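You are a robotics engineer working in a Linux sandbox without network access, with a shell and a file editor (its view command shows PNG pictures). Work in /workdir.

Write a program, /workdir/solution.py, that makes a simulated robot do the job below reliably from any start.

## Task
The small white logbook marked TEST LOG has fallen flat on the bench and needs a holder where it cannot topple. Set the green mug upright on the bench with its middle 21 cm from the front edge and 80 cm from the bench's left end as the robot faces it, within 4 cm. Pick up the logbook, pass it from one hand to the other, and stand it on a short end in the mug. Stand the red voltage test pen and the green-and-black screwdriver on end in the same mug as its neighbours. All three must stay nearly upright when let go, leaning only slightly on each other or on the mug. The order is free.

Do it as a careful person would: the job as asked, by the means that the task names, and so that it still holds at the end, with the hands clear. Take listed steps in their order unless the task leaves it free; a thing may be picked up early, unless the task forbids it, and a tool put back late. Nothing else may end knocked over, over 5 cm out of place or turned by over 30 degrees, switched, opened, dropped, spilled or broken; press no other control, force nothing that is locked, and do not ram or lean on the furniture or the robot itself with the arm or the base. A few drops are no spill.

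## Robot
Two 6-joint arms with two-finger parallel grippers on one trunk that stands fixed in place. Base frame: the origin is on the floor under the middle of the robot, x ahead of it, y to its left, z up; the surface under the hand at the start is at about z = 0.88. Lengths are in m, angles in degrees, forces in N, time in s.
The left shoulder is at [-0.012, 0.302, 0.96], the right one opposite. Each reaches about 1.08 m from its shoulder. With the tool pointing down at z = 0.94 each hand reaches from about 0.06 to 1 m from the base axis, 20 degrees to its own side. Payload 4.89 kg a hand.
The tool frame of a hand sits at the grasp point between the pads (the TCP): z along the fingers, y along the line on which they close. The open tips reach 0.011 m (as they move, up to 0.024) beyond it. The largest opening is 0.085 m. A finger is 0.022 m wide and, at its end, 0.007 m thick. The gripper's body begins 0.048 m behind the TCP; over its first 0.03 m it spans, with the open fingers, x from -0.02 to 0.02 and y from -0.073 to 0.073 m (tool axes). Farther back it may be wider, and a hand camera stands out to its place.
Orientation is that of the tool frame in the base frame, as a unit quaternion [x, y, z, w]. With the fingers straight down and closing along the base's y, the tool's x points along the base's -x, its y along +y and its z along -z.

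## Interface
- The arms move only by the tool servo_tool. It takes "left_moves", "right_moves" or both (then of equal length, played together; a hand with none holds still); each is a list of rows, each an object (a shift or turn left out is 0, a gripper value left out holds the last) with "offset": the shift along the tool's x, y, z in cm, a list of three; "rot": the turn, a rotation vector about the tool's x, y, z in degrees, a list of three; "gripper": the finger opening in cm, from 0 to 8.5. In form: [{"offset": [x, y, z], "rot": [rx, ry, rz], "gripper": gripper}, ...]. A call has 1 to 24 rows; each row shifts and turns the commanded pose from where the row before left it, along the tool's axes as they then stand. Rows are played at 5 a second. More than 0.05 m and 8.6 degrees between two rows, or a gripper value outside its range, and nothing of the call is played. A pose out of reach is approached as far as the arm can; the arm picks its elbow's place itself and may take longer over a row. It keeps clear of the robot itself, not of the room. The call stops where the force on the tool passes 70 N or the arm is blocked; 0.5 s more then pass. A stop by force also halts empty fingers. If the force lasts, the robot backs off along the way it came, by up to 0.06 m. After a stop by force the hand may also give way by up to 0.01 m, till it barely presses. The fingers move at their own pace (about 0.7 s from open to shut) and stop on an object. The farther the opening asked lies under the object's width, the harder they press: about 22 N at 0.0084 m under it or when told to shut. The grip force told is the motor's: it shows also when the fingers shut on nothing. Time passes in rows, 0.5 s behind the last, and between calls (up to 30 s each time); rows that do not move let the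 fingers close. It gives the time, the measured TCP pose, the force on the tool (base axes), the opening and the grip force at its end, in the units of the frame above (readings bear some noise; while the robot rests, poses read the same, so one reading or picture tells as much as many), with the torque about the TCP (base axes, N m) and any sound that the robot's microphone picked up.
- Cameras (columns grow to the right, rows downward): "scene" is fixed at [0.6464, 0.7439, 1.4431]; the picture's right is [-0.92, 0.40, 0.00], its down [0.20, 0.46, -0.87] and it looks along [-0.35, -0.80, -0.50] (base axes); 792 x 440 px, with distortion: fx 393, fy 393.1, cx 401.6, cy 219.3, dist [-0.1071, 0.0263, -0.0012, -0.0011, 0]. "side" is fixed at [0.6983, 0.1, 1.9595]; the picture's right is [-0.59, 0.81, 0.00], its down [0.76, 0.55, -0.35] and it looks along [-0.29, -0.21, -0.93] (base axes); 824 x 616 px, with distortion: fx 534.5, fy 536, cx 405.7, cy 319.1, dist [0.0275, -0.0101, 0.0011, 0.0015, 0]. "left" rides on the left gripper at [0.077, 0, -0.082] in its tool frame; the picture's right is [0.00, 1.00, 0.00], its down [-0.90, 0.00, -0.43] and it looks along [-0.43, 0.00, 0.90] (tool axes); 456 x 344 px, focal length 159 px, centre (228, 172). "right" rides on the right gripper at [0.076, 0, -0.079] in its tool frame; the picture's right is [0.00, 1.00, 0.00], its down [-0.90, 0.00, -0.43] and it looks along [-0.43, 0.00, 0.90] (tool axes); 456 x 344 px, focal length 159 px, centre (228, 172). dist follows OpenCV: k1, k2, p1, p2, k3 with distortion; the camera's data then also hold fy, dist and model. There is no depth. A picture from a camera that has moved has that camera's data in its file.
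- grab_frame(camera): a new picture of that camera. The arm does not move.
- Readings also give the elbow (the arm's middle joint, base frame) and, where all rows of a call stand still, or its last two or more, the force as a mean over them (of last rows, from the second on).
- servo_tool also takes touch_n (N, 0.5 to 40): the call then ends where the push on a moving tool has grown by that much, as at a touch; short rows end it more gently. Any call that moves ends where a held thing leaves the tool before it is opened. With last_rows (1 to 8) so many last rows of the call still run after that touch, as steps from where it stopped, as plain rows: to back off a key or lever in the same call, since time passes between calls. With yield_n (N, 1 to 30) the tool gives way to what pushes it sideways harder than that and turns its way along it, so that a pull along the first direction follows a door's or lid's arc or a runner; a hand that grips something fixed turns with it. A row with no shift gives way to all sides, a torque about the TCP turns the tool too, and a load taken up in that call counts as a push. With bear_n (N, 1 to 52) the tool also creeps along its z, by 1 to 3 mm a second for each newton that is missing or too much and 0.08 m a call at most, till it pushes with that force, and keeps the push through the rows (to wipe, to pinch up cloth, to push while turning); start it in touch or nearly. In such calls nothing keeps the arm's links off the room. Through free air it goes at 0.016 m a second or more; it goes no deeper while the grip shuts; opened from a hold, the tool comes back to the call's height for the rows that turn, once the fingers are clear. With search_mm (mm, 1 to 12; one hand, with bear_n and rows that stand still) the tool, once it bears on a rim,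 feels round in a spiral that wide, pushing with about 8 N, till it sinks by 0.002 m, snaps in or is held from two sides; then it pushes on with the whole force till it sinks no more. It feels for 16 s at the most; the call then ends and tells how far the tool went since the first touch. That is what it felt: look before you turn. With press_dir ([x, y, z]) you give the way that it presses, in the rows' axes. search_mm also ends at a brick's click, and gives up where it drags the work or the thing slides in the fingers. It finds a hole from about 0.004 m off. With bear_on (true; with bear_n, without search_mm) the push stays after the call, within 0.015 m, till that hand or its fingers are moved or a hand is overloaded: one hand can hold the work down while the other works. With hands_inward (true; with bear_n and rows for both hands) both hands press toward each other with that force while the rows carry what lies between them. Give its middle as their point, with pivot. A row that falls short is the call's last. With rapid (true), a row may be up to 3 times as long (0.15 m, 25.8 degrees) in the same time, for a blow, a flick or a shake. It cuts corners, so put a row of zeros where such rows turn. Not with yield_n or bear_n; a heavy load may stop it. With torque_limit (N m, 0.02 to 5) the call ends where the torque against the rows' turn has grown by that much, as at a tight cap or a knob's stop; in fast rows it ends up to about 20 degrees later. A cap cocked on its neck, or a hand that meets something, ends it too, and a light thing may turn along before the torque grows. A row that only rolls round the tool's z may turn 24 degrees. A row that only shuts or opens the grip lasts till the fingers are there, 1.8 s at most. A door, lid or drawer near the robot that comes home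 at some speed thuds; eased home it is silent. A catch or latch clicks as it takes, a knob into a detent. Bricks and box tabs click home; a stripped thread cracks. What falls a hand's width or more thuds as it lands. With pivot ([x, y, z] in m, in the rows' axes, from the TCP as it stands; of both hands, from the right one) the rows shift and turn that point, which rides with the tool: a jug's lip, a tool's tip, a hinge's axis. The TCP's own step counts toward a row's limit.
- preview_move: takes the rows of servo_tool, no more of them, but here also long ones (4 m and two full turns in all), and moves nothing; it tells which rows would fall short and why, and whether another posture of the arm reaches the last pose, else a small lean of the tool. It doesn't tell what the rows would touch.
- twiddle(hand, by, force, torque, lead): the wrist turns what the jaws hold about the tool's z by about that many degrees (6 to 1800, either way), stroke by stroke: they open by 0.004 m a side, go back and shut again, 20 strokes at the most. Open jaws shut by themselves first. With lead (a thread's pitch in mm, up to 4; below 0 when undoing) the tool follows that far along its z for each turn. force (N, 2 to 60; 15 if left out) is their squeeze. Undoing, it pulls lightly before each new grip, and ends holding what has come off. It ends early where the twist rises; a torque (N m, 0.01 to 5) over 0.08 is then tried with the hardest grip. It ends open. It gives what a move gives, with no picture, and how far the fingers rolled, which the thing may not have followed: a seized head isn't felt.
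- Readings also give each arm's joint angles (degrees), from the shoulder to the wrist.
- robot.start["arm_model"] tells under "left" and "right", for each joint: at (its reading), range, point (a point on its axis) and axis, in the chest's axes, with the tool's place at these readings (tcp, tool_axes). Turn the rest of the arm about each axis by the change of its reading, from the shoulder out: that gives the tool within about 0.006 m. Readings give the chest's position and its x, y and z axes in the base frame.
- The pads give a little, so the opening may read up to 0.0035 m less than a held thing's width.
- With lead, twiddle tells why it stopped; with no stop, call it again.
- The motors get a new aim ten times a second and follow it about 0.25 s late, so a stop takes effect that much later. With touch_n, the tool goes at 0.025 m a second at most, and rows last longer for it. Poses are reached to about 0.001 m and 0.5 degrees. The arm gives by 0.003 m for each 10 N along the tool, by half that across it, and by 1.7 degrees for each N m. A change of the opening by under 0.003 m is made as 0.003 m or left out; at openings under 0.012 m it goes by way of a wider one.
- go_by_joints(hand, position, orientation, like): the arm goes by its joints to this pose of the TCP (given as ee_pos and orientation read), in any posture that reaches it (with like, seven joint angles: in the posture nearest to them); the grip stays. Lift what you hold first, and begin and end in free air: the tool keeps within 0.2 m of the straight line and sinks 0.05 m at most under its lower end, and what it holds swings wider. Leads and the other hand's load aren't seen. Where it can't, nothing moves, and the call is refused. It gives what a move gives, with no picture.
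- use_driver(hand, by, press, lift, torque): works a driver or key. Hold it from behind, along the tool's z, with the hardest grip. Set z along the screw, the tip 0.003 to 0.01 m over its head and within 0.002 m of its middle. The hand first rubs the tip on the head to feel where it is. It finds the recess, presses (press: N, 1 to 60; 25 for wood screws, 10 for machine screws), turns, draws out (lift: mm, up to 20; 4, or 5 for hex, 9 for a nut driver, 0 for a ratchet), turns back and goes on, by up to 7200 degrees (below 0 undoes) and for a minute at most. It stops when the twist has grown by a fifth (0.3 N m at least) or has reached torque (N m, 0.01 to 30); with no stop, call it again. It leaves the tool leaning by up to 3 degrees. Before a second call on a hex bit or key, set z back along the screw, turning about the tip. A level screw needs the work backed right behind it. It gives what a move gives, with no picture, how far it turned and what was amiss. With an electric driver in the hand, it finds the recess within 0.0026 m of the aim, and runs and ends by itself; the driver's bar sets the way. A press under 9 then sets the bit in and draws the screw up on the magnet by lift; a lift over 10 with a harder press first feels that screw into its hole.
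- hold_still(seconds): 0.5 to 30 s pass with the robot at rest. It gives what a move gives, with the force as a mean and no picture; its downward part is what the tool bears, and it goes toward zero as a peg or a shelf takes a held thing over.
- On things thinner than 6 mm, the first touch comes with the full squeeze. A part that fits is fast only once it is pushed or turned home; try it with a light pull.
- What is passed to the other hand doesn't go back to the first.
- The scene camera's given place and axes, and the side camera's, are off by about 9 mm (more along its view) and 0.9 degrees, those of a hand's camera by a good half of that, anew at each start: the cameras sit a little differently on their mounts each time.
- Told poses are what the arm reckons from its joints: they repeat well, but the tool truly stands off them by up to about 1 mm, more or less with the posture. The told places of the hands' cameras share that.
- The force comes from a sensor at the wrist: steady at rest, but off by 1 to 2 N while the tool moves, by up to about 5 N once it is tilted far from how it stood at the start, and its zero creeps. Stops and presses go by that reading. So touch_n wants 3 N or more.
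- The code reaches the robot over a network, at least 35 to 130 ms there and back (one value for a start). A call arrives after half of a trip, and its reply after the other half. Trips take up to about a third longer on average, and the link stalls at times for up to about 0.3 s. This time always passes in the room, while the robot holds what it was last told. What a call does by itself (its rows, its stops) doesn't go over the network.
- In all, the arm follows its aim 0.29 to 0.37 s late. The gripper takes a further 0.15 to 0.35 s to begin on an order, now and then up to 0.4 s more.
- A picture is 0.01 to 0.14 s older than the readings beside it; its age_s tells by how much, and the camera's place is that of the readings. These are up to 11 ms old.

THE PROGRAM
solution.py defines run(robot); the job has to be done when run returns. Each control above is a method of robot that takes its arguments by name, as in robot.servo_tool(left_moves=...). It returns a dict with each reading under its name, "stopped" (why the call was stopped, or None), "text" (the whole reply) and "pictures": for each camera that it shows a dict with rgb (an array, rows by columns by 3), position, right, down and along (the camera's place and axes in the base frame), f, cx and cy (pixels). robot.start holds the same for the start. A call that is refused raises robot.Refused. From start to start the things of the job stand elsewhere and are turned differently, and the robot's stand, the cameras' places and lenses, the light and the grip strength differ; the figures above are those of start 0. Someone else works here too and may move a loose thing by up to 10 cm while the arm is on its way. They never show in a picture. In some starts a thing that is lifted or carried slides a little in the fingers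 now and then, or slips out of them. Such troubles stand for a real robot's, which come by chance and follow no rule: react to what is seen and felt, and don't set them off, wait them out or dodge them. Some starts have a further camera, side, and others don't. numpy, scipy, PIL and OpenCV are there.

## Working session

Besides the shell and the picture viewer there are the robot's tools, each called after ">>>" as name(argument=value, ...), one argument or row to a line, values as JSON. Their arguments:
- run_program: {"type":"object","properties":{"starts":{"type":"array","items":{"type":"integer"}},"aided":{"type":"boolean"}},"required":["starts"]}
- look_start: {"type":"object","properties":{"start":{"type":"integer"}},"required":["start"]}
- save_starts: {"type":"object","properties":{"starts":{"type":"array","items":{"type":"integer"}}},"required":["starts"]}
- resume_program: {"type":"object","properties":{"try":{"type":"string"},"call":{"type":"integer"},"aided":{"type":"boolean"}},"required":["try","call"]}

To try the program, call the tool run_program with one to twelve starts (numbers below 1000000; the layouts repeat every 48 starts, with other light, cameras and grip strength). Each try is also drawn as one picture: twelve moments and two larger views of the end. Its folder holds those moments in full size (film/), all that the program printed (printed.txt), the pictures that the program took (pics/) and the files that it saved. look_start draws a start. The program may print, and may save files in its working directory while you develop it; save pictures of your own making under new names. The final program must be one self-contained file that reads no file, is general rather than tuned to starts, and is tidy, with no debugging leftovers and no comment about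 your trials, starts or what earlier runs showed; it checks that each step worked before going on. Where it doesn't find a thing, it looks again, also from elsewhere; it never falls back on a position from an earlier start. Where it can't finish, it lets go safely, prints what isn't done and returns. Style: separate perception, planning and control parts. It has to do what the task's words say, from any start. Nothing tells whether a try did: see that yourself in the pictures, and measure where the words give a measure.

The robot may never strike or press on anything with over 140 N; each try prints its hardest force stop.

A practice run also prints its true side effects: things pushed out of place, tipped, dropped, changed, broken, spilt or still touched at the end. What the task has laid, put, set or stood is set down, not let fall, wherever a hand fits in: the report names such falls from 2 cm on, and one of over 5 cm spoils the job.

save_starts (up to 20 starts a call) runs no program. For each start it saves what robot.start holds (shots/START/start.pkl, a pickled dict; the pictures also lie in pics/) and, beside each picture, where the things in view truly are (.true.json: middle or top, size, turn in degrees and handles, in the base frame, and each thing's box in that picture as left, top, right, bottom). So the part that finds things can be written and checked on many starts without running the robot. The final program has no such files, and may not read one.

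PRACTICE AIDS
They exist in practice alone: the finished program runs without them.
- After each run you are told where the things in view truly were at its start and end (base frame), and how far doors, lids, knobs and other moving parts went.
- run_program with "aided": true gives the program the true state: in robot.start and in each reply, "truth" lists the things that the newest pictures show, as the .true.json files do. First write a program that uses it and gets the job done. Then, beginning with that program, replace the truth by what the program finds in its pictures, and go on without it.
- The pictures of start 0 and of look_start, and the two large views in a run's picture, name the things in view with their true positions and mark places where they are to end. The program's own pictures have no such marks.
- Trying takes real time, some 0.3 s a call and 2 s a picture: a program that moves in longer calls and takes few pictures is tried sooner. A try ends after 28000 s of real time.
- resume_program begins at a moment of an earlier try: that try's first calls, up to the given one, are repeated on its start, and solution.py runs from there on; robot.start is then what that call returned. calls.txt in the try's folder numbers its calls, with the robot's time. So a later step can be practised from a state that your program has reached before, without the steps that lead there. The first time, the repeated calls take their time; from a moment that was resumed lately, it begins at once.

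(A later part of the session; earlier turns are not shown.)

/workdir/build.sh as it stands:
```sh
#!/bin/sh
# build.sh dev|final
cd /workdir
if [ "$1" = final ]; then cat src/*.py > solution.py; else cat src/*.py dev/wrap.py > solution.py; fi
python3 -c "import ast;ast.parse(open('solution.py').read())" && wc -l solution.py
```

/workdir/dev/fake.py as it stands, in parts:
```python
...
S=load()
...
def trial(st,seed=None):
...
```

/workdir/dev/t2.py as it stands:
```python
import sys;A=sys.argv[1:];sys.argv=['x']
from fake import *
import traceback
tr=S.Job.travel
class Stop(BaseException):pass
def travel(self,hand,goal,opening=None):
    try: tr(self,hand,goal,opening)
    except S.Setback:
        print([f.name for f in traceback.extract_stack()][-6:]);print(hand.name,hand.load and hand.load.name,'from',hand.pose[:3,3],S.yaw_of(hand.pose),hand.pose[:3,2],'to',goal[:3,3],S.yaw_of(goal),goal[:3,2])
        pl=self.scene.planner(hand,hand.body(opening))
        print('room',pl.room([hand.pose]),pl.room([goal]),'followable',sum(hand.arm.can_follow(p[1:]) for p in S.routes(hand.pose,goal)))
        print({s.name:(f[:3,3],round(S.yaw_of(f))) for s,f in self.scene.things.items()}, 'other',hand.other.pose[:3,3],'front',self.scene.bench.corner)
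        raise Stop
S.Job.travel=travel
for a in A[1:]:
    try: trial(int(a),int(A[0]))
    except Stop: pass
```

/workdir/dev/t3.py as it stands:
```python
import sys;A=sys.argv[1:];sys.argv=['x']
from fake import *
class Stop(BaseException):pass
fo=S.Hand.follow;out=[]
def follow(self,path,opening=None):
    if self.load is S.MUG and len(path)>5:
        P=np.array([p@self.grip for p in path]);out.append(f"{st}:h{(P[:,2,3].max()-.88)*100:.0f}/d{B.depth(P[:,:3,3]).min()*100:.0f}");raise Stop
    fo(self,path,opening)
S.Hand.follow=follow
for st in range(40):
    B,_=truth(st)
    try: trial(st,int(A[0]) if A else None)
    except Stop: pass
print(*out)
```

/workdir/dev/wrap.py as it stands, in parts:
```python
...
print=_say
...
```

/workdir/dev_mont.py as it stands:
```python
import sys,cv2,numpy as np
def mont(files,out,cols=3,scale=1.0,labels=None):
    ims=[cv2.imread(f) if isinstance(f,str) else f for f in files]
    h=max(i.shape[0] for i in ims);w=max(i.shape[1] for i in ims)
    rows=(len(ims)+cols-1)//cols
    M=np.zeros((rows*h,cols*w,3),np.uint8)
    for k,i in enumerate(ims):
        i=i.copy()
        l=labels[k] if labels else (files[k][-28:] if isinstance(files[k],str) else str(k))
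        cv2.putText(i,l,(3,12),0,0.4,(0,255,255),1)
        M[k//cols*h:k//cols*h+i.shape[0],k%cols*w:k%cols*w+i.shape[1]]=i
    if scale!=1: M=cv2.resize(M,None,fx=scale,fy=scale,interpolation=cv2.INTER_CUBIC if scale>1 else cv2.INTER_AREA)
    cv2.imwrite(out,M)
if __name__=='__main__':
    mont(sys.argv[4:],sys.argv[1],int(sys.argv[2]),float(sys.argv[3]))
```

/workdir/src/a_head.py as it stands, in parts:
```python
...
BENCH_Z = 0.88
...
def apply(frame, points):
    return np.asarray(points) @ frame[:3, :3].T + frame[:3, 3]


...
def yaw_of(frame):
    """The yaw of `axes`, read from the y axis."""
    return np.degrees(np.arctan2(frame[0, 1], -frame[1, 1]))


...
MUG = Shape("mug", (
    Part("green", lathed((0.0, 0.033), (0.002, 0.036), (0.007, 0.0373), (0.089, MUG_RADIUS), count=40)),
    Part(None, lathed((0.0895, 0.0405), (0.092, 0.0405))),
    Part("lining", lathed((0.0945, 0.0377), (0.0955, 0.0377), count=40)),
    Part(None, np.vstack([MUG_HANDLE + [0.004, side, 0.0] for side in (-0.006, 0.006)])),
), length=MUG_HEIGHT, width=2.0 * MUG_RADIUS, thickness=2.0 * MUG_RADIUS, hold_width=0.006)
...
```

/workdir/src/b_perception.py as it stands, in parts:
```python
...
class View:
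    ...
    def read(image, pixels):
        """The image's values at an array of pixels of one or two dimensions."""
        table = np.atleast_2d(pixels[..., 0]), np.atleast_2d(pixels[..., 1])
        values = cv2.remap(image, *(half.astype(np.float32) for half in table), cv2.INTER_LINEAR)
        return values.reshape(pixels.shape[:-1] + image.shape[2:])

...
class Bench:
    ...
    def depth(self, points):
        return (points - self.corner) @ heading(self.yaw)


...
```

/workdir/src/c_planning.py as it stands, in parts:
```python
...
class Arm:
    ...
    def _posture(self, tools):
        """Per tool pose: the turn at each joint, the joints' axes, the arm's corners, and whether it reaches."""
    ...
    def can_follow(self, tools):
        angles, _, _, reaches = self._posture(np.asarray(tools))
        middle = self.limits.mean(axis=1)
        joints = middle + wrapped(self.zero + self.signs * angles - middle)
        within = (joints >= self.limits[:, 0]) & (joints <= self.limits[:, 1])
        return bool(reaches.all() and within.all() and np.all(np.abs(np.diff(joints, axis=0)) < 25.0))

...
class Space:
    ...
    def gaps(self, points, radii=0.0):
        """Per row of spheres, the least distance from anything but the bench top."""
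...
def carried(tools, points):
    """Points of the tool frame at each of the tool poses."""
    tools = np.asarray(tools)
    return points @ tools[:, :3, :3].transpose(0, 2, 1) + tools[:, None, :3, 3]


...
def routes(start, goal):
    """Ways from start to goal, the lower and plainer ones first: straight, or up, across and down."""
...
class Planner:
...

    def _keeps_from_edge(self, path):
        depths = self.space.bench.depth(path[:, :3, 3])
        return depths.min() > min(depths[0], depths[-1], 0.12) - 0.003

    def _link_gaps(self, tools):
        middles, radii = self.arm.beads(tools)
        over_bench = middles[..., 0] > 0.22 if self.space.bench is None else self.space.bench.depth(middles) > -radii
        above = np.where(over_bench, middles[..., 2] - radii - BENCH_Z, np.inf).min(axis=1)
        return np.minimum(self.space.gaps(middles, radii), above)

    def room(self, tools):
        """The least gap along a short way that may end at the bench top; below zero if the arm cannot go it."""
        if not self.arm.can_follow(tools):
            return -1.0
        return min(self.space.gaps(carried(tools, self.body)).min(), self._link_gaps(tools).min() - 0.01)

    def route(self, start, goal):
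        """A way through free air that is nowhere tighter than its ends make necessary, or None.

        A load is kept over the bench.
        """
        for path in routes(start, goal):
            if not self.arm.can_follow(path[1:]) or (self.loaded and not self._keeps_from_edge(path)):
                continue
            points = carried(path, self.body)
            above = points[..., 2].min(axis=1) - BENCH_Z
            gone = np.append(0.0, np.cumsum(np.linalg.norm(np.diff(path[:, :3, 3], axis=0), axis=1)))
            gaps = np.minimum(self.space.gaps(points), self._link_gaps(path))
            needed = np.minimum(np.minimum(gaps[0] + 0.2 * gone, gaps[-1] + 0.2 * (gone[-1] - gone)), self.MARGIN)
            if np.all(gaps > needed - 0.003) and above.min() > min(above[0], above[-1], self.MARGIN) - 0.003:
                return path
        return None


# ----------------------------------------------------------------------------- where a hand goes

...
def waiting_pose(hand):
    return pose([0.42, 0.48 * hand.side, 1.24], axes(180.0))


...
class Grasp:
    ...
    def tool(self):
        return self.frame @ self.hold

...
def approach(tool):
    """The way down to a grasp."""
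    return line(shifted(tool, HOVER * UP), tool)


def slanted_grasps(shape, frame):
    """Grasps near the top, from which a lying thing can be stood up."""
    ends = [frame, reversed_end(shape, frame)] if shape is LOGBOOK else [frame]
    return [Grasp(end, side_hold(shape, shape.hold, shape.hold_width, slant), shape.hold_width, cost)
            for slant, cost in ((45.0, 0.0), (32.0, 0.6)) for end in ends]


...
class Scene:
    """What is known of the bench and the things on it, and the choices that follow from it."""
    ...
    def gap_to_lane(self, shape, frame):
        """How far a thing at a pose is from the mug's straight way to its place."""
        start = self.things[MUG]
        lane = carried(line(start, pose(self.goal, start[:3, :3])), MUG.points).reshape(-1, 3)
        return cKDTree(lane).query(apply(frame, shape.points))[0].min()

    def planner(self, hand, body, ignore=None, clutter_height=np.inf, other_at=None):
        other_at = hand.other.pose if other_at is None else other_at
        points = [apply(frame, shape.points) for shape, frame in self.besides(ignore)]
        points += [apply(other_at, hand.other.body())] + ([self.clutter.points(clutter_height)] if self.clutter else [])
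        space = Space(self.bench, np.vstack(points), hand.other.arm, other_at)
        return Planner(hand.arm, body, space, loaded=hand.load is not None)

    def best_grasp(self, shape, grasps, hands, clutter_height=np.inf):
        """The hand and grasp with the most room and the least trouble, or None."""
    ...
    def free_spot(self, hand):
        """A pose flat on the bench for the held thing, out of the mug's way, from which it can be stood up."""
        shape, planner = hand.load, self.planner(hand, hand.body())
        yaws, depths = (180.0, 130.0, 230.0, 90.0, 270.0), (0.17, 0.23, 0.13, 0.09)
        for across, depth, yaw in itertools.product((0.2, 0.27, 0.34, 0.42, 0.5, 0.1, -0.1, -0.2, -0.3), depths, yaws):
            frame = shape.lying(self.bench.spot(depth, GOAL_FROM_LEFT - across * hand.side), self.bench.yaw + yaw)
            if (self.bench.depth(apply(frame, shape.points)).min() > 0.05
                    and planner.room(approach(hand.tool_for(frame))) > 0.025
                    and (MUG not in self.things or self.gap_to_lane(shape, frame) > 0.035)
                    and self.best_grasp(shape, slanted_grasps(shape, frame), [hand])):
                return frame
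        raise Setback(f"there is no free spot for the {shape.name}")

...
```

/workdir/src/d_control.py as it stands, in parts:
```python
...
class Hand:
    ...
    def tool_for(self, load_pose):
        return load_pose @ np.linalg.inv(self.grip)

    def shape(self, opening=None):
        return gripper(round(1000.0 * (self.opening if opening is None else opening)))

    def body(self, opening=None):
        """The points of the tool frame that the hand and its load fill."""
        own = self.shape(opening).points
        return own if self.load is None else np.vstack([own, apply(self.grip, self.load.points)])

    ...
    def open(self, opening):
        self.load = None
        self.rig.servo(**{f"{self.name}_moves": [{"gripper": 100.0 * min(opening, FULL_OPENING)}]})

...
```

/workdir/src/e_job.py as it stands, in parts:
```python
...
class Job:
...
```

```bash
cd /workdir; cat src/a_head.py src/d_control.py
```

```text
"""Stand the logbook, the test pen and the screwdriver in the green mug.

The mug is carried to its place by the rim. Each long thing is taken near its
top with the fingers slanted by 45 degrees, so that a quarter turn of the wrist
stands it on end. The logbook changes hands on its way and goes against the back
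wall of the mug; the pen and the screwdriver go into the two corners before it.

Parts: shapes and geometry, perception, planning, control, the job.
Lengths are in metres, angles in degrees, poses are 4 x 4 matrices in the base frame.
"""
import collections
import functools
import itertools
from dataclasses import dataclass

import cv2
import numpy as np
from scipy.optimize import least_squares
from scipy.spatial import ConvexHull, cKDTree
from scipy.spatial.distance import cdist
from scipy.spatial.transform import Rotation

BENCH_Z = 0.88
GOAL_FROM_FRONT = 0.21
GOAL_FROM_LEFT = 0.80
MUG_LEEWAY = 0.018
UP = np.array([0.0, 0.0, 1.0])
SIDES = {"left": 1.0, "right": -1.0}


class Setback(Exception):
    """A step did not work out; it may be tried again."""


class Dropped(Setback):
    """A held thing has left the fingers at about the given pose."""

    def __init__(self, shape, frame):
        super().__init__(f"the {shape.name} has slipped out of the fingers")
        self.shape, self.frame = shape, frame


# =============================================================================
# Geometry and shapes
# =============================================================================

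def heading(yaw):
    return np.array([np.cos(np.radians(yaw)), np.sin(np.radians(yaw)), 0.0])


def wrapped(angle):
    return (angle + 180.0) % 360.0 - 180.0


def turn(vector):
    """Rotation matrix of a rotation vector in degrees."""
    return Rotation.from_rotvec(vector, degrees=True).as_matrix()


def turn_vector(rotation):
    return Rotation.from_matrix(rotation).as_rotvec(degrees=True)


def axes(yaw, pitch=0.0):
    """Axes with z down and x along the heading, then z pitched up toward the heading."""
    ahead = heading(yaw)
    cos, sin = np.cos(np.radians(pitch)), np.sin(np.radians(pitch))
    x, z = cos * ahead + sin * UP, sin * ahead - cos * UP
    return np.column_stack([x, np.cross(z, x), z])


def pose(position=(0.0, 0.0, 0.0), rotation=None):
    result = np.eye(4)
    result[:3, 3] = position
    if rotation is not None:
        result[:3, :3] = rotation
    return result


def apply(frame, points):
    return np.asarray(points) @ frame[:3, :3].T + frame[:3, 3]


def shifted(frame, shift):
    return pose(frame[:3, 3] + shift, frame[:3, :3])


def yaw_of(frame):
    """The yaw of `axes`, read from the y axis."""
    return np.degrees(np.arctan2(frame[0, 1], -frame[1, 1]))


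def level_distance(one, other):
    return np.linalg.norm(one[:2] - other[:2])


def lean_of(frame):
    """How far a thing is from standing on its foot."""
    return np.degrees(np.arccos(np.clip(-frame[2, 2], -1.0, 1.0)))


def ring(radius, height, count=24):
    angles = np.linspace(0.0, 2.0 * np.pi, count, endpoint=False)
    return np.column_stack([radius * np.cos(angles), radius * np.sin(angles), np.full(count, -height)])


def lathed(*profile, count=24):
    """Corners of a round body, from (height, radius) pairs."""
    return np.vstack([ring(radius, height, count) for height, radius in profile])


def block(thickness, width, low, high, bevel):
    """Corners of a box with bevelled edges."""
    half = np.array([thickness, width, high - low]) / 2.0
    signs = np.array(list(itertools.product((-1.0, 1.0), repeat=3)))
    corners = np.vstack([signs * (half - bevel * (1.0 - face)) for face in np.eye(3)])
    return corners - [0.0, 0.0, (low + high) / 2.0]


def box(x_span, y_span, z_span):
    return np.array(list(itertools.product(x_span, y_span, z_span)))


class Part:
    """A convex piece of a thing. One without a paint is not looked for in pictures."""

    def __init__(self, paint, corners):
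        self.paint = paint
        self.corners = corners
        self.planes = np.unique(ConvexHull(corners).equations.round(7), axis=0)

    def filling(self, step):
        """Points spread through the piece."""
        spans = zip(self.corners.min(axis=0), self.corners.max(axis=0))
        points = box(*(np.linspace(low, high, int((high - low) / step) + 2) for low, high in spans))
        return points[(points @ self.planes[:, :3].T + self.planes[:, 3]).max(axis=1) < step / 4.0]


@dataclass(frozen=True, eq=False)
class Shape:
    """A thing's own frame sits in its foot, with z pointing out of the foot.

    Standing, its axes are axes(yaw); lying, they are axes(yaw, 90). Heights count from the foot.
    """
    name: str
    parts: tuple
    length: float = 0.0
    width: float = 0.0
    thickness: float = 0.0
    balance: float = 0.0       # height at which it is carried level
    hold: float = 0.0          # height at which it is held to be stood up
    hold_width: float = 0.0
    marks: tuple = ()          # (paint, from, to, width) of the patches seen on it as it lies
    stem: tuple = ()           # the heights between which it is a thin rod

    def points(self):
        return np.vstack([part.filling(0.011) for part in self.parts])

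    def point(self, frame, height):
        return apply(frame, [0.0, 0.0, -height])

    def middle(self, frame):
        return self.point(frame, self.length / 2.0)

    def lying(self, middle, yaw, lift=0.0):
        level = np.array([middle[0], middle[1], BENCH_Z + self.thickness / 2.0 + lift])
        return pose(level + self.length / 2.0 * heading(yaw), axes(yaw, 90.0))


MUG_RADIUS = 0.039
MUG_WALL = 0.0045
MUG_HEIGHT = 0.095
MUG_FLOOR = 0.007
MUG_DEPTH = MUG_HEIGHT - MUG_FLOOR
MUG_HANDLE = np.array([[0.046, 0.0, -0.081], [0.057, 0.0, -0.079], [0.067, 0.0, -0.070], [0.072, 0.0, -0.056],
                       [0.068, 0.0, -0.041], [0.058, 0.0, -0.031], [0.046, 0.0, -0.026]])

MUG = Shape("mug", (
    Part("green", lathed((0.0, 0.033), (0.002, 0.036), (0.007, 0.0373), (0.089, MUG_RADIUS), count=40)),
    Part(None, lathed((0.0895, 0.0405), (0.092, 0.0405))),
    Part("lining", lathed((0.0945, 0.0377), (0.0955, 0.0377), count=40)),
    Part(None, np.vstack([MUG_HANDLE + [0.004, side, 0.0] for side in (-0.006, 0.006)])),
), length=MUG_HEIGHT, width=2.0 * MUG_RADIUS, thickness=2.0 * MUG_RADIUS, hold_width=0.006)

LOGBOOK = Shape("logbook", (
    Part("pale", block(0.012, 0.060, 0.0, 0.140, 0.0005)),
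), length=0.140, width=0.060, thickness=0.012, balance=0.070, hold=0.117, hold_width=0.060,
    marks=(("pale", 0.003, 0.137, 0.054),))

PEN = Shape("test pen", (
    Part("red", block(0.016, 0.020, 0.030, 0.135, 0.002)),
    Part(None, lathed((0.0, 0.0045), (0.030, 0.0045), count=8)),
), length=0.135, width=0.020, thickness=0.016, balance=0.078, hold=0.117, hold_width=0.020,
    marks=(("red", 0.032, 0.133, 0.016),), stem=(0.005, 0.025))

SCREWDRIVER = Shape("screwdriver", (
    Part("green", lathed((0.0, 0.005), (0.002, 0.0095), (0.006, 0.013), (0.012, 0.015), (0.017, 0.0153))),
    Part("dark", lathed((0.017, 0.0153), (0.052, 0.0155), (0.066, 0.0143), (0.079, 0.0118))),
    Part("green", lathed((0.079, 0.0115), (0.096, 0.012), (0.101, 0.010), (0.104, 0.006))),
    Part(None, lathed((0.104, 0.003), (0.204, 0.003), count=8)),
), length=0.204, width=0.031, thickness=0.031, balance=0.058, hold=0.126, hold_width=0.006,
    marks=(("green", 0.002, 0.016, 0.020), ("dark", 0.020, 0.076, 0.022), ("green", 0.082, 0.102, 0.018)),
    stem=(0.115, 0.19))

LONG_THINGS = (LOGBOOK, PEN, SCREWDRIVER)      # in the order in which they go into the mug
THINGS = (MUG, *LONG_THINGS)

FULL_OPENING = 0.085
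FINGER_HALF_WIDTH = 0.011
CAMERA_PLACE = np.array([0.077, 0.0, -0.081])


def mug_pose(place, handle_yaw):
    return pose([place[0], place[1], BENCH_Z], axes(handle_yaw))


def reversed_end(shape, frame):
    """The pose with the same painted outline and the other end as the foot."""
    ends = np.concatenate([part.corners[:, 2] for part in shape.parts if part.paint])
    middle = pose([0.0, 0.0, (ends.min() + ends.max()) / 2.0])
    return frame @ middle @ pose(rotation=turn([180.0, 0.0, 0.0])) @ np.linalg.inv(middle)


def displacement(shape, before, after):
    """How far any part of a thing is at one pose from where it is at the other."""
    return np.linalg.norm(apply(after, shape.points) - apply(before, shape.points), axis=1).max()


def tip_reach(opening):
    """How far the fingertips stand beyond the TCP; they swing on links as they open."""
    return np.sqrt(0.0575 ** 2 - (opening / 2.0 - 0.0055) ** 2) - 0.0326


@functools.cache
def gripper(millimetres):
    """The hand's shape in its tool frame at an opening."""
    inner, tip = millimetres / 2000.0, tip_reach(millimetres / 1000.0)
    pad, link = (-FINGER_HALF_WIDTH, FINGER_HALF_WIDTH), (-0.0195, 0.0195)
    finger = np.vstack([box(pad, (inner, inner + 0.007), [tip]), box(pad, (inner, inner + 0.019), [tip - 0.038])])
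    knuckle = np.vstack([box(link, (inner + 0.004, inner + 0.028), [tip - 0.040]),
                         box(link, (0.008, max(0.064, inner + 0.03)), [-0.085])])
    palm = np.vstack([box((-0.02, 0.02), (-0.03, 0.03), [-0.050]), lathed((0.075, 0.039), (0.142, 0.040), count=12)])
    camera = np.vstack([CAMERA_PLACE + box((-0.018, 0.022), (-0.025, 0.025), (-0.035, 0.004)),
                        box([0.03], (-0.02, 0.02), [-0.14])])
    pieces = [corners * [1.0, side, 1.0] for corners in (finger, knuckle) for side in (-1.0, 1.0)] + [palm, camera]
    return Shape("gripper", tuple(Part(None, corners) for corners in pieces))




# =============================================================================
# Control
# =============================================================================

class Rig:
    """The robot with its latest readings."""

    def __init__(self, robot):
        self.robot = robot
        self.reading = robot.start
        chest = pose(robot.start["chest position"], np.transpose(robot.start["chest axes"]))
        self.hands = [Hand(self, name, Arm(robot.start["arm_model"][name], chest)) for name in SIDES]

    def servo(self, **orders):
        try:
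            self.reading = self.robot.servo_tool(**orders)
        except self.robot.Refused as refusal:
            raise Setback(f"a move was refused: {refusal}") from refusal
        stopped = self.reading["stopped"] or ""
        for hand in self.hands:
            hand.check_load(slipped="left the tool" in stopped and f"{hand.name}_moves" in orders)
        return stopped


class Hand:
    """One arm's gripper and camera, and what it holds."""

    ROWS_PER_CALL = 22
    STILL_ROW = {"offset": [0.0, 0.0, 0.0]}

    def __init__(self, rig, name, arm):
        self.rig, self.name, self.arm = rig, name, arm
        self.side = SIDES[name]
        self.mount = np.zeros(7)
        self.load = None      # the shape that is held
        self.grip = None      # its pose in the tool frame

    @property
    def other(self):
        return next(hand for hand in self.rig.hands if hand is not self)

    @property
    def pose(self):
        reading = self.rig.reading
        return pose(reading[f"{self.name}_ee_pos"], Rotation.from_quat(reading[f"{self.name}_orientation"]).as_matrix())

    @property
    def opening(self):
        return float(np.clip(self.rig.reading[f"{self.name}_gripper_width"], 0.0, FULL_OPENING))

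    @property
    def load_pose(self):
        return self.pose @ self.grip

    def tool_for(self, load_pose):
        return load_pose @ np.linalg.inv(self.grip)

    def shape(self, opening=None):
        return gripper(round(1000.0 * (self.opening if opening is None else opening)))

    def body(self, opening=None):
        """The points of the tool frame that the hand and its load fill."""
        own = self.shape(opening).points
        return own if self.load is None else np.vstack([own, apply(self.grip, self.load.points)])

    def look(self):
        picture = self.rig.robot.grab_frame(camera=self.name)["pictures"][self.name]
        return View(picture, self.mount, [(hand.shape(), hand.pose) for hand in self.rig.hands])

    def check_load(self, slipped):
        if self.load is not None and (slipped or self.opening < 0.4 * self.load.hold_width):
            lost, self.load = self.load, None
            raise Dropped(lost, self.load_pose)

    def _play(self, poses, opening=None, touch=None):
        """Go through the poses, one a row. True if a touch ended the move."""
        for first in range(0, len(poses), self.ROWS_PER_CALL):
            stretch = [self.pose, *poses[first:first + self.ROWS_PER_CALL]]
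            steps = [np.linalg.inv(before) @ after for before, after in zip(stretch, stretch[1:])]
            rows = [{"offset": (100.0 * step[:3, 3]).tolist(), "rot": turn_vector(step[:3, :3]).tolist()} for step in steps]
            if opening is not None:
                rows[0]["gripper"] = 100.0 * opening
            orders = {f"{self.name}_moves": rows + [self.STILL_ROW] * 2}
            stopped = self.rig.servo(**orders, **({"touch_n": touch} if touch else {}))
            if stopped and touch:
                return True
            if stopped or np.linalg.norm(self.pose[:3, 3] - stretch[-1][:3, 3]) > 0.01:
                raise Setback(f"the {self.name} arm did not get through: {stopped}")
        return False

    def follow(self, path, opening=None):
        self._play([*path[2:-1:2], path[-1]], opening)

    def move(self, goal):
        self.follow(line(self.pose, goal))

    def feel(self, goal, touch=4.0, step=0.005):
        """Go slowly straight to the goal. True if something was touched on the way."""
        return self._play(line(self.pose, goal, step=step)[1:], touch=touch)

    def back_off(self, distance=0.08):
        """Draw the fingers back along their length, gently at first."""
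        goal = backed_off(self.pose, distance)
        if self.arm.can_follow([goal]):
            self.feel(backed_off(self.pose, 0.035), touch=10.0)
            self.move(goal)

    def open(self, opening):
        self.load = None
        self.rig.servo(**{f"{self.name}_moves": [{"gripper": 100.0 * min(opening, FULL_OPENING)}]})

    def close_on(self, shape, hold, width):
        """Shut the fingers on a thing. Unless they stop at about its width, open them again and return False."""
        before = self.opening
        self.rig.servo(**{f"{self.name}_moves": [{"gripper": 0.0}]})
        if not max(0.5 * width, width - 0.007) < self.opening < width + 0.009:
            self.open(before)
            return False
        self.load, self.grip = shape, np.linalg.inv(hold)
        return True
```

```bash
cd /workdir; ./build.sh dev; grep -n "no free\|Not done" v/f1.txt v/f2.txt | cut -c1-400; sed -i 's/try: trial(int(a),int(A\[0\]))/try: trial(int(a),None if A[0]=="n" else int(A[0]))/' dev/t2.py; timeout 500 python3 dev/t2.py n 11; cat dev/common.py | head -40
```

```text
1835 solution.py
v/f1.txt:12:11 calls 247 rows 2433 cpu 55.0 mug:r90 log:l45 tes:r45 Setback: the right arm has no free way. Setback: the right arm has no free way. Setback: the right arm has no free way. Setback: the right arm has no free way. tes:r45 Setback: the right arm has no free way. Setback: the right arm has no free way. Setback: the right arm has no free way. Setback: the right arm has no free way. tes:
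['trial', 'work', 'attempt', 'stand', 'stand_in_mug', 'travel']
right test pen from [0.6  0.38 0.96] 8.000000000000012 [ 0.7   0.1  -0.71] to [0.52 0.06 1.13] 180.0 [ 0.71 -0.   -0.71]
room 0.03 0.03 followable 5
{'screwdriver': (array([0.48, 0.06, 0.9 ]), -75), 'mug': (array([0.61, 0.05, 0.88]), -170), 'logbook': (array([0.62, 0.05, 0.89]), 180)} other [0.42 0.48 1.24] front [0.4  0.85 0.88]
import sys,pickle,json,glob,time,importlib.util,warnings
sys.path.insert(0,'/workdir')
import numpy as np,cv2
from dev_mont import mont
np.set_printoptions(precision=2,suppress=True,linewidth=160)
def load(*parts):
    import types
    m=types.ModuleType('sol');sys.modules['sol']=m
    exec(compile(''.join(open(f).read() for f in sorted(glob.glob('/workdir/src/*.py')) if not parts or f.split('/')[-1][0] in parts),'sol','exec'),m.__dict__);return m
TN={'mug':'mug','logbook':'fire test logbook','test pen':'voltage test pen','screwdriver':'cross screwdriver'}
def err(S,shape,frame,t):
    if frame is None: return None
    if shape is S.MUG:
        c=np.array(t['centre'])-0.019*S.heading(t['yaw']);return np.r_[(frame[:2,3]-c[:2])*1e3,S.wrapped(S.yaw_of(frame)-t['yaw'])]
    y=t['yaw']+(180 if shape is S.SCREWDRIVER else 0);d=S.wrapped(S.yaw_of(frame)-y)
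    if shape is S.LOGBOOK:d=(d+90)%180-90
    e=shape.middle(frame)-t['centre'];return np.r_[e@S.heading(y)*1e3,e@S.heading(y+90)*1e3,d]
def overlay(S,view,items,scale=3,crop=None):
    im=cv2.resize(view.rgb[...,::-1].astype('u1'),None,fx=scale,fy=scale,interpolation=cv2.INTER_CUBIC);allp=[]
    for shape,frame in items:
        if frame is None: continue
        bl=[(s,f) for s,f in items if f is not None]
        for part in shape.parts:
            if not part.paint:continue
            pts,n=S.outline_samples(view,part,frame,bl)
            if not len(pts):continue
            px=view.project(S.apply(frame,pts));off,ok=S.find_edges(view,part.paint,px,n,3);allp.append(px)
            for p,nn,o,k in zip(px,n,off,ok):
                q=((p+.5)*scale).astype(int);cv2.circle(im,tuple(q.tolist()),1,(0,255,255) if k and abs(o)<1.2 else (255,0,255),-1)
    if crop and allp:
        c=((np.vstack(allp).min(0)+np.vstack(allp).max(0))/2*scale).astype(int);x=np.clip(c[0]-crop//2,0,im.shape[1]-crop);y=np.clip(c[1]-crop//2,0,im.shape[0]-crop);im=im[y:y+crop,x:x+crop]
    elif crop: im=im[:crop,:crop]
    return im
from scipy.spatial.transform import Rotation as R
def runlog(run):
    """start, list of (n, name, kw, reply, last reading)"""
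    st,log=pickle.load(open(f'/workdir/runs/{run}/log.pkl','rb'));out=[];last=st
    for n,(name,kw,rep) in enumerate(log,1):
        if 'left_ee_pos' in rep:last=rep
        out.append((n,name,kw,rep,last))
```

```bash
cd /workdir; cat > dev/t4.py <<'EOF'
import sys;A=sys.argv[1:];sys.argv=['x']
from fake import *
tr=S.Job.travel
class Stop(BaseException):pass
def travel(self,hand,goal,opening=None):
    try: tr(self,hand,goal,opening)
    except S.Setback:
        pl=self.scene.planner(hand,hand.body(opening))
        for p in S.routes(hand.pose,goal):
            if hand.arm.can_follow(p[1:]):
                pts=S.carried(p,pl.body)
                print(len(p),'edge',pl._keeps_from_edge(p),'mindepth',pl.space.bench.depth(p[:,:3,3]).min().round(3),'gap',pl.space.gaps(pts).min().round(3),pl._link_gaps(p).min().round(3), 'maxz',p[:,2,3].max().round(2))
        raise Stop
S.Job.travel=travel
bg=S.Scene.best_grasp
def best(self,shape,grasps,hands,ch=np.inf):
    for hand in hands:
        pl=self.planner(hand,hand.shape(grasps[0].opening).points,shape,ch,S.waiting_pose(hand.other))
        if shape is S.PEN:
          for g in grasps: print(shape.name,hand.name,g.tool[:3,3],round(S.yaw_of(g.tool)),round(pl.room(S.approach(g.tool)),3),hand.arm._posture(g.tool[None])[0])
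    return bg(self,shape,grasps,hands,ch)
S.Scene.best_grasp=best
try: trial(int(A[1]),None if A[0]=='n' else int(A[0]))
except Stop: pass
EOF
timeout 300 python3 dev/t4.py n 11
```

```text
test pen left [0.6  0.38 0.91] 8 -1.0 [[  11.73  -73.33  139.7  -111.31  -92.64    2.64]]
test pen left [0.6  0.38 0.91] 8 -1.0 [[ 11.3  -79.19 132.94 -85.7  -91.75   2.8 ]]
test pen right [0.6  0.38 0.91] 8 0.03 [[  55.7   -22.93   38.12  -49.14 -121.54   37.85]]
test pen right [0.6  0.38 0.91] 8 -1.0 [[  53.51  -20.88   26.34  -29.11 -112.21   40.8 ]]
150 edge True mindepth 0.121 gap 0.002 0.04 maxz 1.13
150 edge True mindepth 0.121 gap 0.001 0.04 maxz 1.13
150 edge False mindepth 0.096 gap 0.03 0.04 maxz 1.13
150 edge True mindepth 0.121 gap 0.001 0.04 maxz 1.13
150 edge False mindepth 0.031 gap 0.037 0.04 maxz 1.13
```

```bash
cd /workdir; python3 - <<'EOF'
p='src/c_planning.py';s=open(p).read()
old=s[s.index("    def _keeps_from_edge(self, path):"):s.index("    def _link_gaps(self, tools):")]
s=s.replace(old,'''    def _edge_room(self, path):
        """By how much a way keeps further from the bench's front edge than it has to."""
        depths = self.space.bench.depth(path[:, :3, 3])
        return depths.min() - min(depths[0], depths[-1], 0.12) + 0.003

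''')
old=s[s.index("    def route(self, start, goal):"):s.index("# ----------------------------------------------------------------------------- where a hand goes")]
s=s.replace(old,'''    def _is_free(self, path):
        """Whether a way leads through free air and is nowhere tighter than its ends make necessary."""
        if not self.arm.can_follow(path[1:]):
            return False
        points = carried(path, self.body)
        above = points[..., 2].min(axis=1) - BENCH_Z
        gone = np.append(0.0, np.cumsum(np.linalg.norm(np.diff(path[:, :3, 3], axis=0), axis=1)))
        gaps = np.minimum(self.space.gaps(points), self._link_gaps(path))
        needed = np.minimum(np.minimum(gaps[0] + 0.2 * gone, gaps[-1] + 0.2 * (gone[-1] - gone)), self.MARGIN)
        return np.all(gaps > needed - 0.003) and above.min() > min(above[0], above[-1], self.MARGIN) - 0.003

    def route(self, start, goal):
        """The plainest free way, or None. A load is kept from the bench's edge as well as can be."""
        near_edge = []
        for path in filter(self._is_free, routes(start, goal)):
            if not self.loaded or self._edge_room(path) > 0.0:
                return path
            near_edge.append(path)
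        return max(near_edge, key=self._edge_room, default=None)


''')
s=s.replace('''            if (self.bench.depth(apply(frame, shape.points)).min() > 0.05
                    and planner.room(approach(hand.tool_for(frame))) > 0.025
                    and (MUG not in self.things or self.gap_to_lane(shape, frame) > 0.035)
                    and self.best_grasp(shape, slanted_grasps(shape, frame), [hand])):''','''            way_down = approach(hand.tool_for(frame))
            if (self.bench.depth(apply(frame, shape.points)).min() > 0.05 and planner.room(way_down) > 0.025
                    and (MUG not in self.things or self.gap_to_lane(shape, frame) > 0.035)
                    and self.best_grasp(shape, slanted_grasps(shape, frame), [hand])
                    and planner.route(hand.pose, way_down[0]) is not None):''')
open(p,'w').write(s)
EOF
nproc; (timeout 560 python3 dev/fake.py 0 40 > v/f0.txt 2>&1 &  timeout 560 python3 dev/fake.py 0 40 1 > v/f1.txt 2>&1 & timeout 560 python3 dev/fake.py 0 40 2 > v/f2.txt 2>&1 & wait); wc -l v/f?.txt; grep -n "Setback\|Not done\|Error" v/f?.txt | cut -c1-400
```

```text
2
  40 v/f0.txt
  40 v/f1.txt
  40 v/f2.txt
  13 v/f3.txt
 133 total
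```

```bash
cd /workdir; rm v/f3.txt; cat v/f0.txt | cut -c1-120; cat dev/hookD.py
```

```text
0 calls 116 rows 1063 cpu 4.7 scr:r0 mug:r90 log:l45 tes:l32 scr:r45
1 calls 107 rows 1033 cpu 3.3 mug:r90 log:l45 tes:l32 scr:l45
2 calls 117 rows 1094 cpu 4.4 scr:r0 mug:r90 log:l45 tes:l32 scr:r45
3 calls 117 rows 1081 cpu 5.0 mug:r90 log:l32 tes:r45 scr:l0 scr:l45
4 calls 108 rows 1018 cpu 3.0 mug:r90 log:l45 tes:l32 scr:r45
5 calls 125 rows 1132 cpu 4.7 scr:r0 mug:r90 log:l45 tes:l0 tes:l32 scr:r45
6 calls 107 rows 978 cpu 3.2 mug:r90 log:l45 tes:l45 scr:r45
7 calls 116 rows 1073 cpu 3.7 mug:r90 log:l0 log:l45 tes:l45 scr:l45
8 calls 117 rows 1089 cpu 5.3 scr:r0 mug:r90 log:l32 tes:l32 scr:l45
9 calls 107 rows 1000 cpu 3.2 mug:r90 log:l45 tes:r32 scr:r45
10 calls 108 rows 1035 cpu 3.2 mug:r90 log:l45 tes:l32 scr:r45
11 calls 110 rows 1060 cpu 4.2 mug:r90 log:l45 tes:r45 scr:l45
12 calls 108 rows 1021 cpu 3.1 mug:r90 log:l45 tes:l45 scr:r45
13 calls 119 rows 1118 cpu 4.3 scr:r0 mug:r90 log:l45 tes:l45 scr:r45
14 calls 116 rows 1049 cpu 3.7 scr:r0 mug:r90 log:l45 tes:l45 scr:r45
15 calls 116 rows 1050 cpu 3.5 mug:r90 log:l32 tes:l0 tes:l32 scr:r45
16 calls 118 rows 1104 cpu 4.2 mug:l90 log:l45 tes:l0 tes:l32 scr:r45
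17 calls 108 rows 1012 cpu 2.9 mug:r90 log:l45 tes:l32 scr:r32
18 calls 127 rows 1182 cpu 5.2 scr:r0 mug:r90 log:l45 tes:l0 tes:l32 scr:r45
19 calls 109 rows 1023 cpu 3.1 mug:r90 log:l45 tes:l32 scr:l45
20 calls 107 rows 999 cpu 3.2 mug:r90 log:l45 tes:l45 scr:r45
21 calls 116 rows 1071 cpu 3.9 scr:r0 mug:r90 log:l45 tes:l45 scr:r45
22 calls 115 rows 1083 cpu 4.4 scr:r0 mug:r90 log:r45 tes:l32 scr:r45
23 calls 118 rows 1099 cpu 4.3 scr:r0 mug:r90 log:l45 tes:l45 scr:r45
24 calls 124 rows 1159 cpu 7.2 scr:r0 mug:r90 log:l45 tes:l32 scr:l0 scr:l45
25 calls 125 rows 1132 cpu 4.8 scr:r0 mug:r90 log:l45 tes:l0 tes:l32 scr:r45
26 calls 108 rows 1024 cpu 2.7 mug:r90 log:l45 tes:l32 scr:r45
27 calls 116 rows 1066 cpu 4.2 scr:r0 mug:r90 log:l45 tes:l45 scr:r45
28 calls 118 rows 1105 cpu 3.4 mug:r90 log:l45 tes:l0 tes:l32 scr:l45
29 calls 107 rows 994 cpu 2.9 mug:r90 log:l45 tes:l32 scr:r45
30 calls 116 rows 1047 cpu 3.5 mug:r90 log:l45 tes:l0 tes:l32 scr:r45
31 calls 125 rows 1141 cpu 4.2 scr:r0 mug:r90 log:l45 tes:l0 tes:l32 scr:r32
32 calls 125 rows 1142 cpu 4.8 scr:r0 mug:r90 log:l45 tes:l0 tes:l32 scr:r45
33 calls 108 rows 1031 cpu 2.7 mug:r90 log:l45 tes:l32 scr:r45
34 calls 127 rows 1184 cpu 4.1 scr:r0 mug:r90 log:l45 tes:l0 tes:l32 scr:r45
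35 calls 107 rows 1003 cpu 2.7 mug:r90 log:l45 tes:l45 scr:r45
36 calls 118 rows 1095 cpu 4.0 mug:r90 log:l45 tes:l0 tes:l45 scr:r45
37 calls 118 rows 1108 cpu 4.4 scr:r0 mug:r90 log:l45 tes:l32 scr:r45
38 calls 117 rows 1088 cpu 3.8 scr:r0 mug:r90 log:l32 tes:l32 scr:r45
39 calls 109 rows 1042 cpu 2.8 mug:r90 log:l45 tes:l45 scr:r45


# ---- dev hook: slips over / in the mug, and of the mug
import os as _os
_feel,_pd,_init=Hand.feel,Job.put_down,Job.__init__
_done=set();_H=[0]
def _i(self,robot):
    _init(self,robot);_done.clear();self.hands[0].rig.job=self
    _H[0]=0.035 if robot.start['left_ee_pos'][0]*1e4%2<1 else 0.1;print('slip height',_H[0])
def _slip(h):
    h.rig.robot.servo_tool(**{h.name+'_moves':[{'gripper':min(8.5,100*h.opening+0.6)},{'offset':[0,0,0]}]})
    h.rig.servo(**{h.name+'_moves':[{'gripper':0.0}]});print('after slip width',h.opening)
def _f(self,goal,**k):
    if self.load in LONG_THINGS and self.load not in _done and self.rig.job.scene.over_mug(self.load_pose) and (goal@self.grip)[2,3]-0.887<_H[0]-0.002:
        _done.add(self.load);_feel(self,shifted(goal,(0.887+_H[0]-(goal@self.grip)[2,3])*UP),**k);_slip(self)
    return _feel(self,goal,**k)
def _p(self,hand,frame):
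    if hand.load is MUG and MUG not in _done:
        _done.add(MUG);hand.move(shifted(hand.pose,0.04*UP));_slip(hand)
    return _pd(self,hand,frame)
Hand.feel,Job.put_down,Job.__init__=_f,_p,_i
```

```bash
cd /workdir; sed -i 's/^MUG_LIFT = 0.01 .*/MUG_LIFT = 0.025     # the mug is carried low, as a fall from higher up would tip it/' src/c_planning.py; sed -i 's/hand.move(shifted(hand.pose,0.04\*UP));_slip(hand)/_slip(hand)/' dev/hookD.py; grep -n "MUG_LIFT" src/*.py; timeout 300 python3 dev/t3.py | tail -5; ./build.sh dev; cat dev/hookD.py >> solution.py
```

```text
src/c_planning.py:194:MUG_LIFT = 0.025     # the mug is carried low, as a fall from higher up would tip it
src/e_job.py:180:            hand.move(shifted(hand.pose, (MUG_LIFT if shape is MUG else 0.05) * UP))
src/e_job.py:188:        self.travel(hand, shifted(tool, (MUG_LIFT if shape is MUG else 0.02) * UP))
16 calls 118 rows 1111 cpu 2.3 mug:l90 log:l45 tes:l0 tes:l32 scr:r45
0:h3/d8 1:h3/d12 2:h3/d17 3:h3/d13 4:h3/d21 5:h3/d21 6:h3/d21 7:h3/d13 8:h3/d14 9:h3/d18 10:h3/d8 11:h3/d21 12:h3/d16 13:h3/d3 14:h3/d5 15:h3/d20 17:h3/d21 18:h3/d8 19:h3/d21 20:h3/d8 21:h3/d21 22:h3/d21 23:h3/d9 24:h3/d13 25:h3/d11 26:h3/d17 27:h3/d14 28:h3/d20 29:h3/d21 30:h3/d21 31:h3/d6 32:h3/d7 33:h3/d8 34:h3/d16 35:h3/d21 36:h3/d18 37:h3/d17 38:h3/d9 39:h3/d13
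1840 solution.py
```

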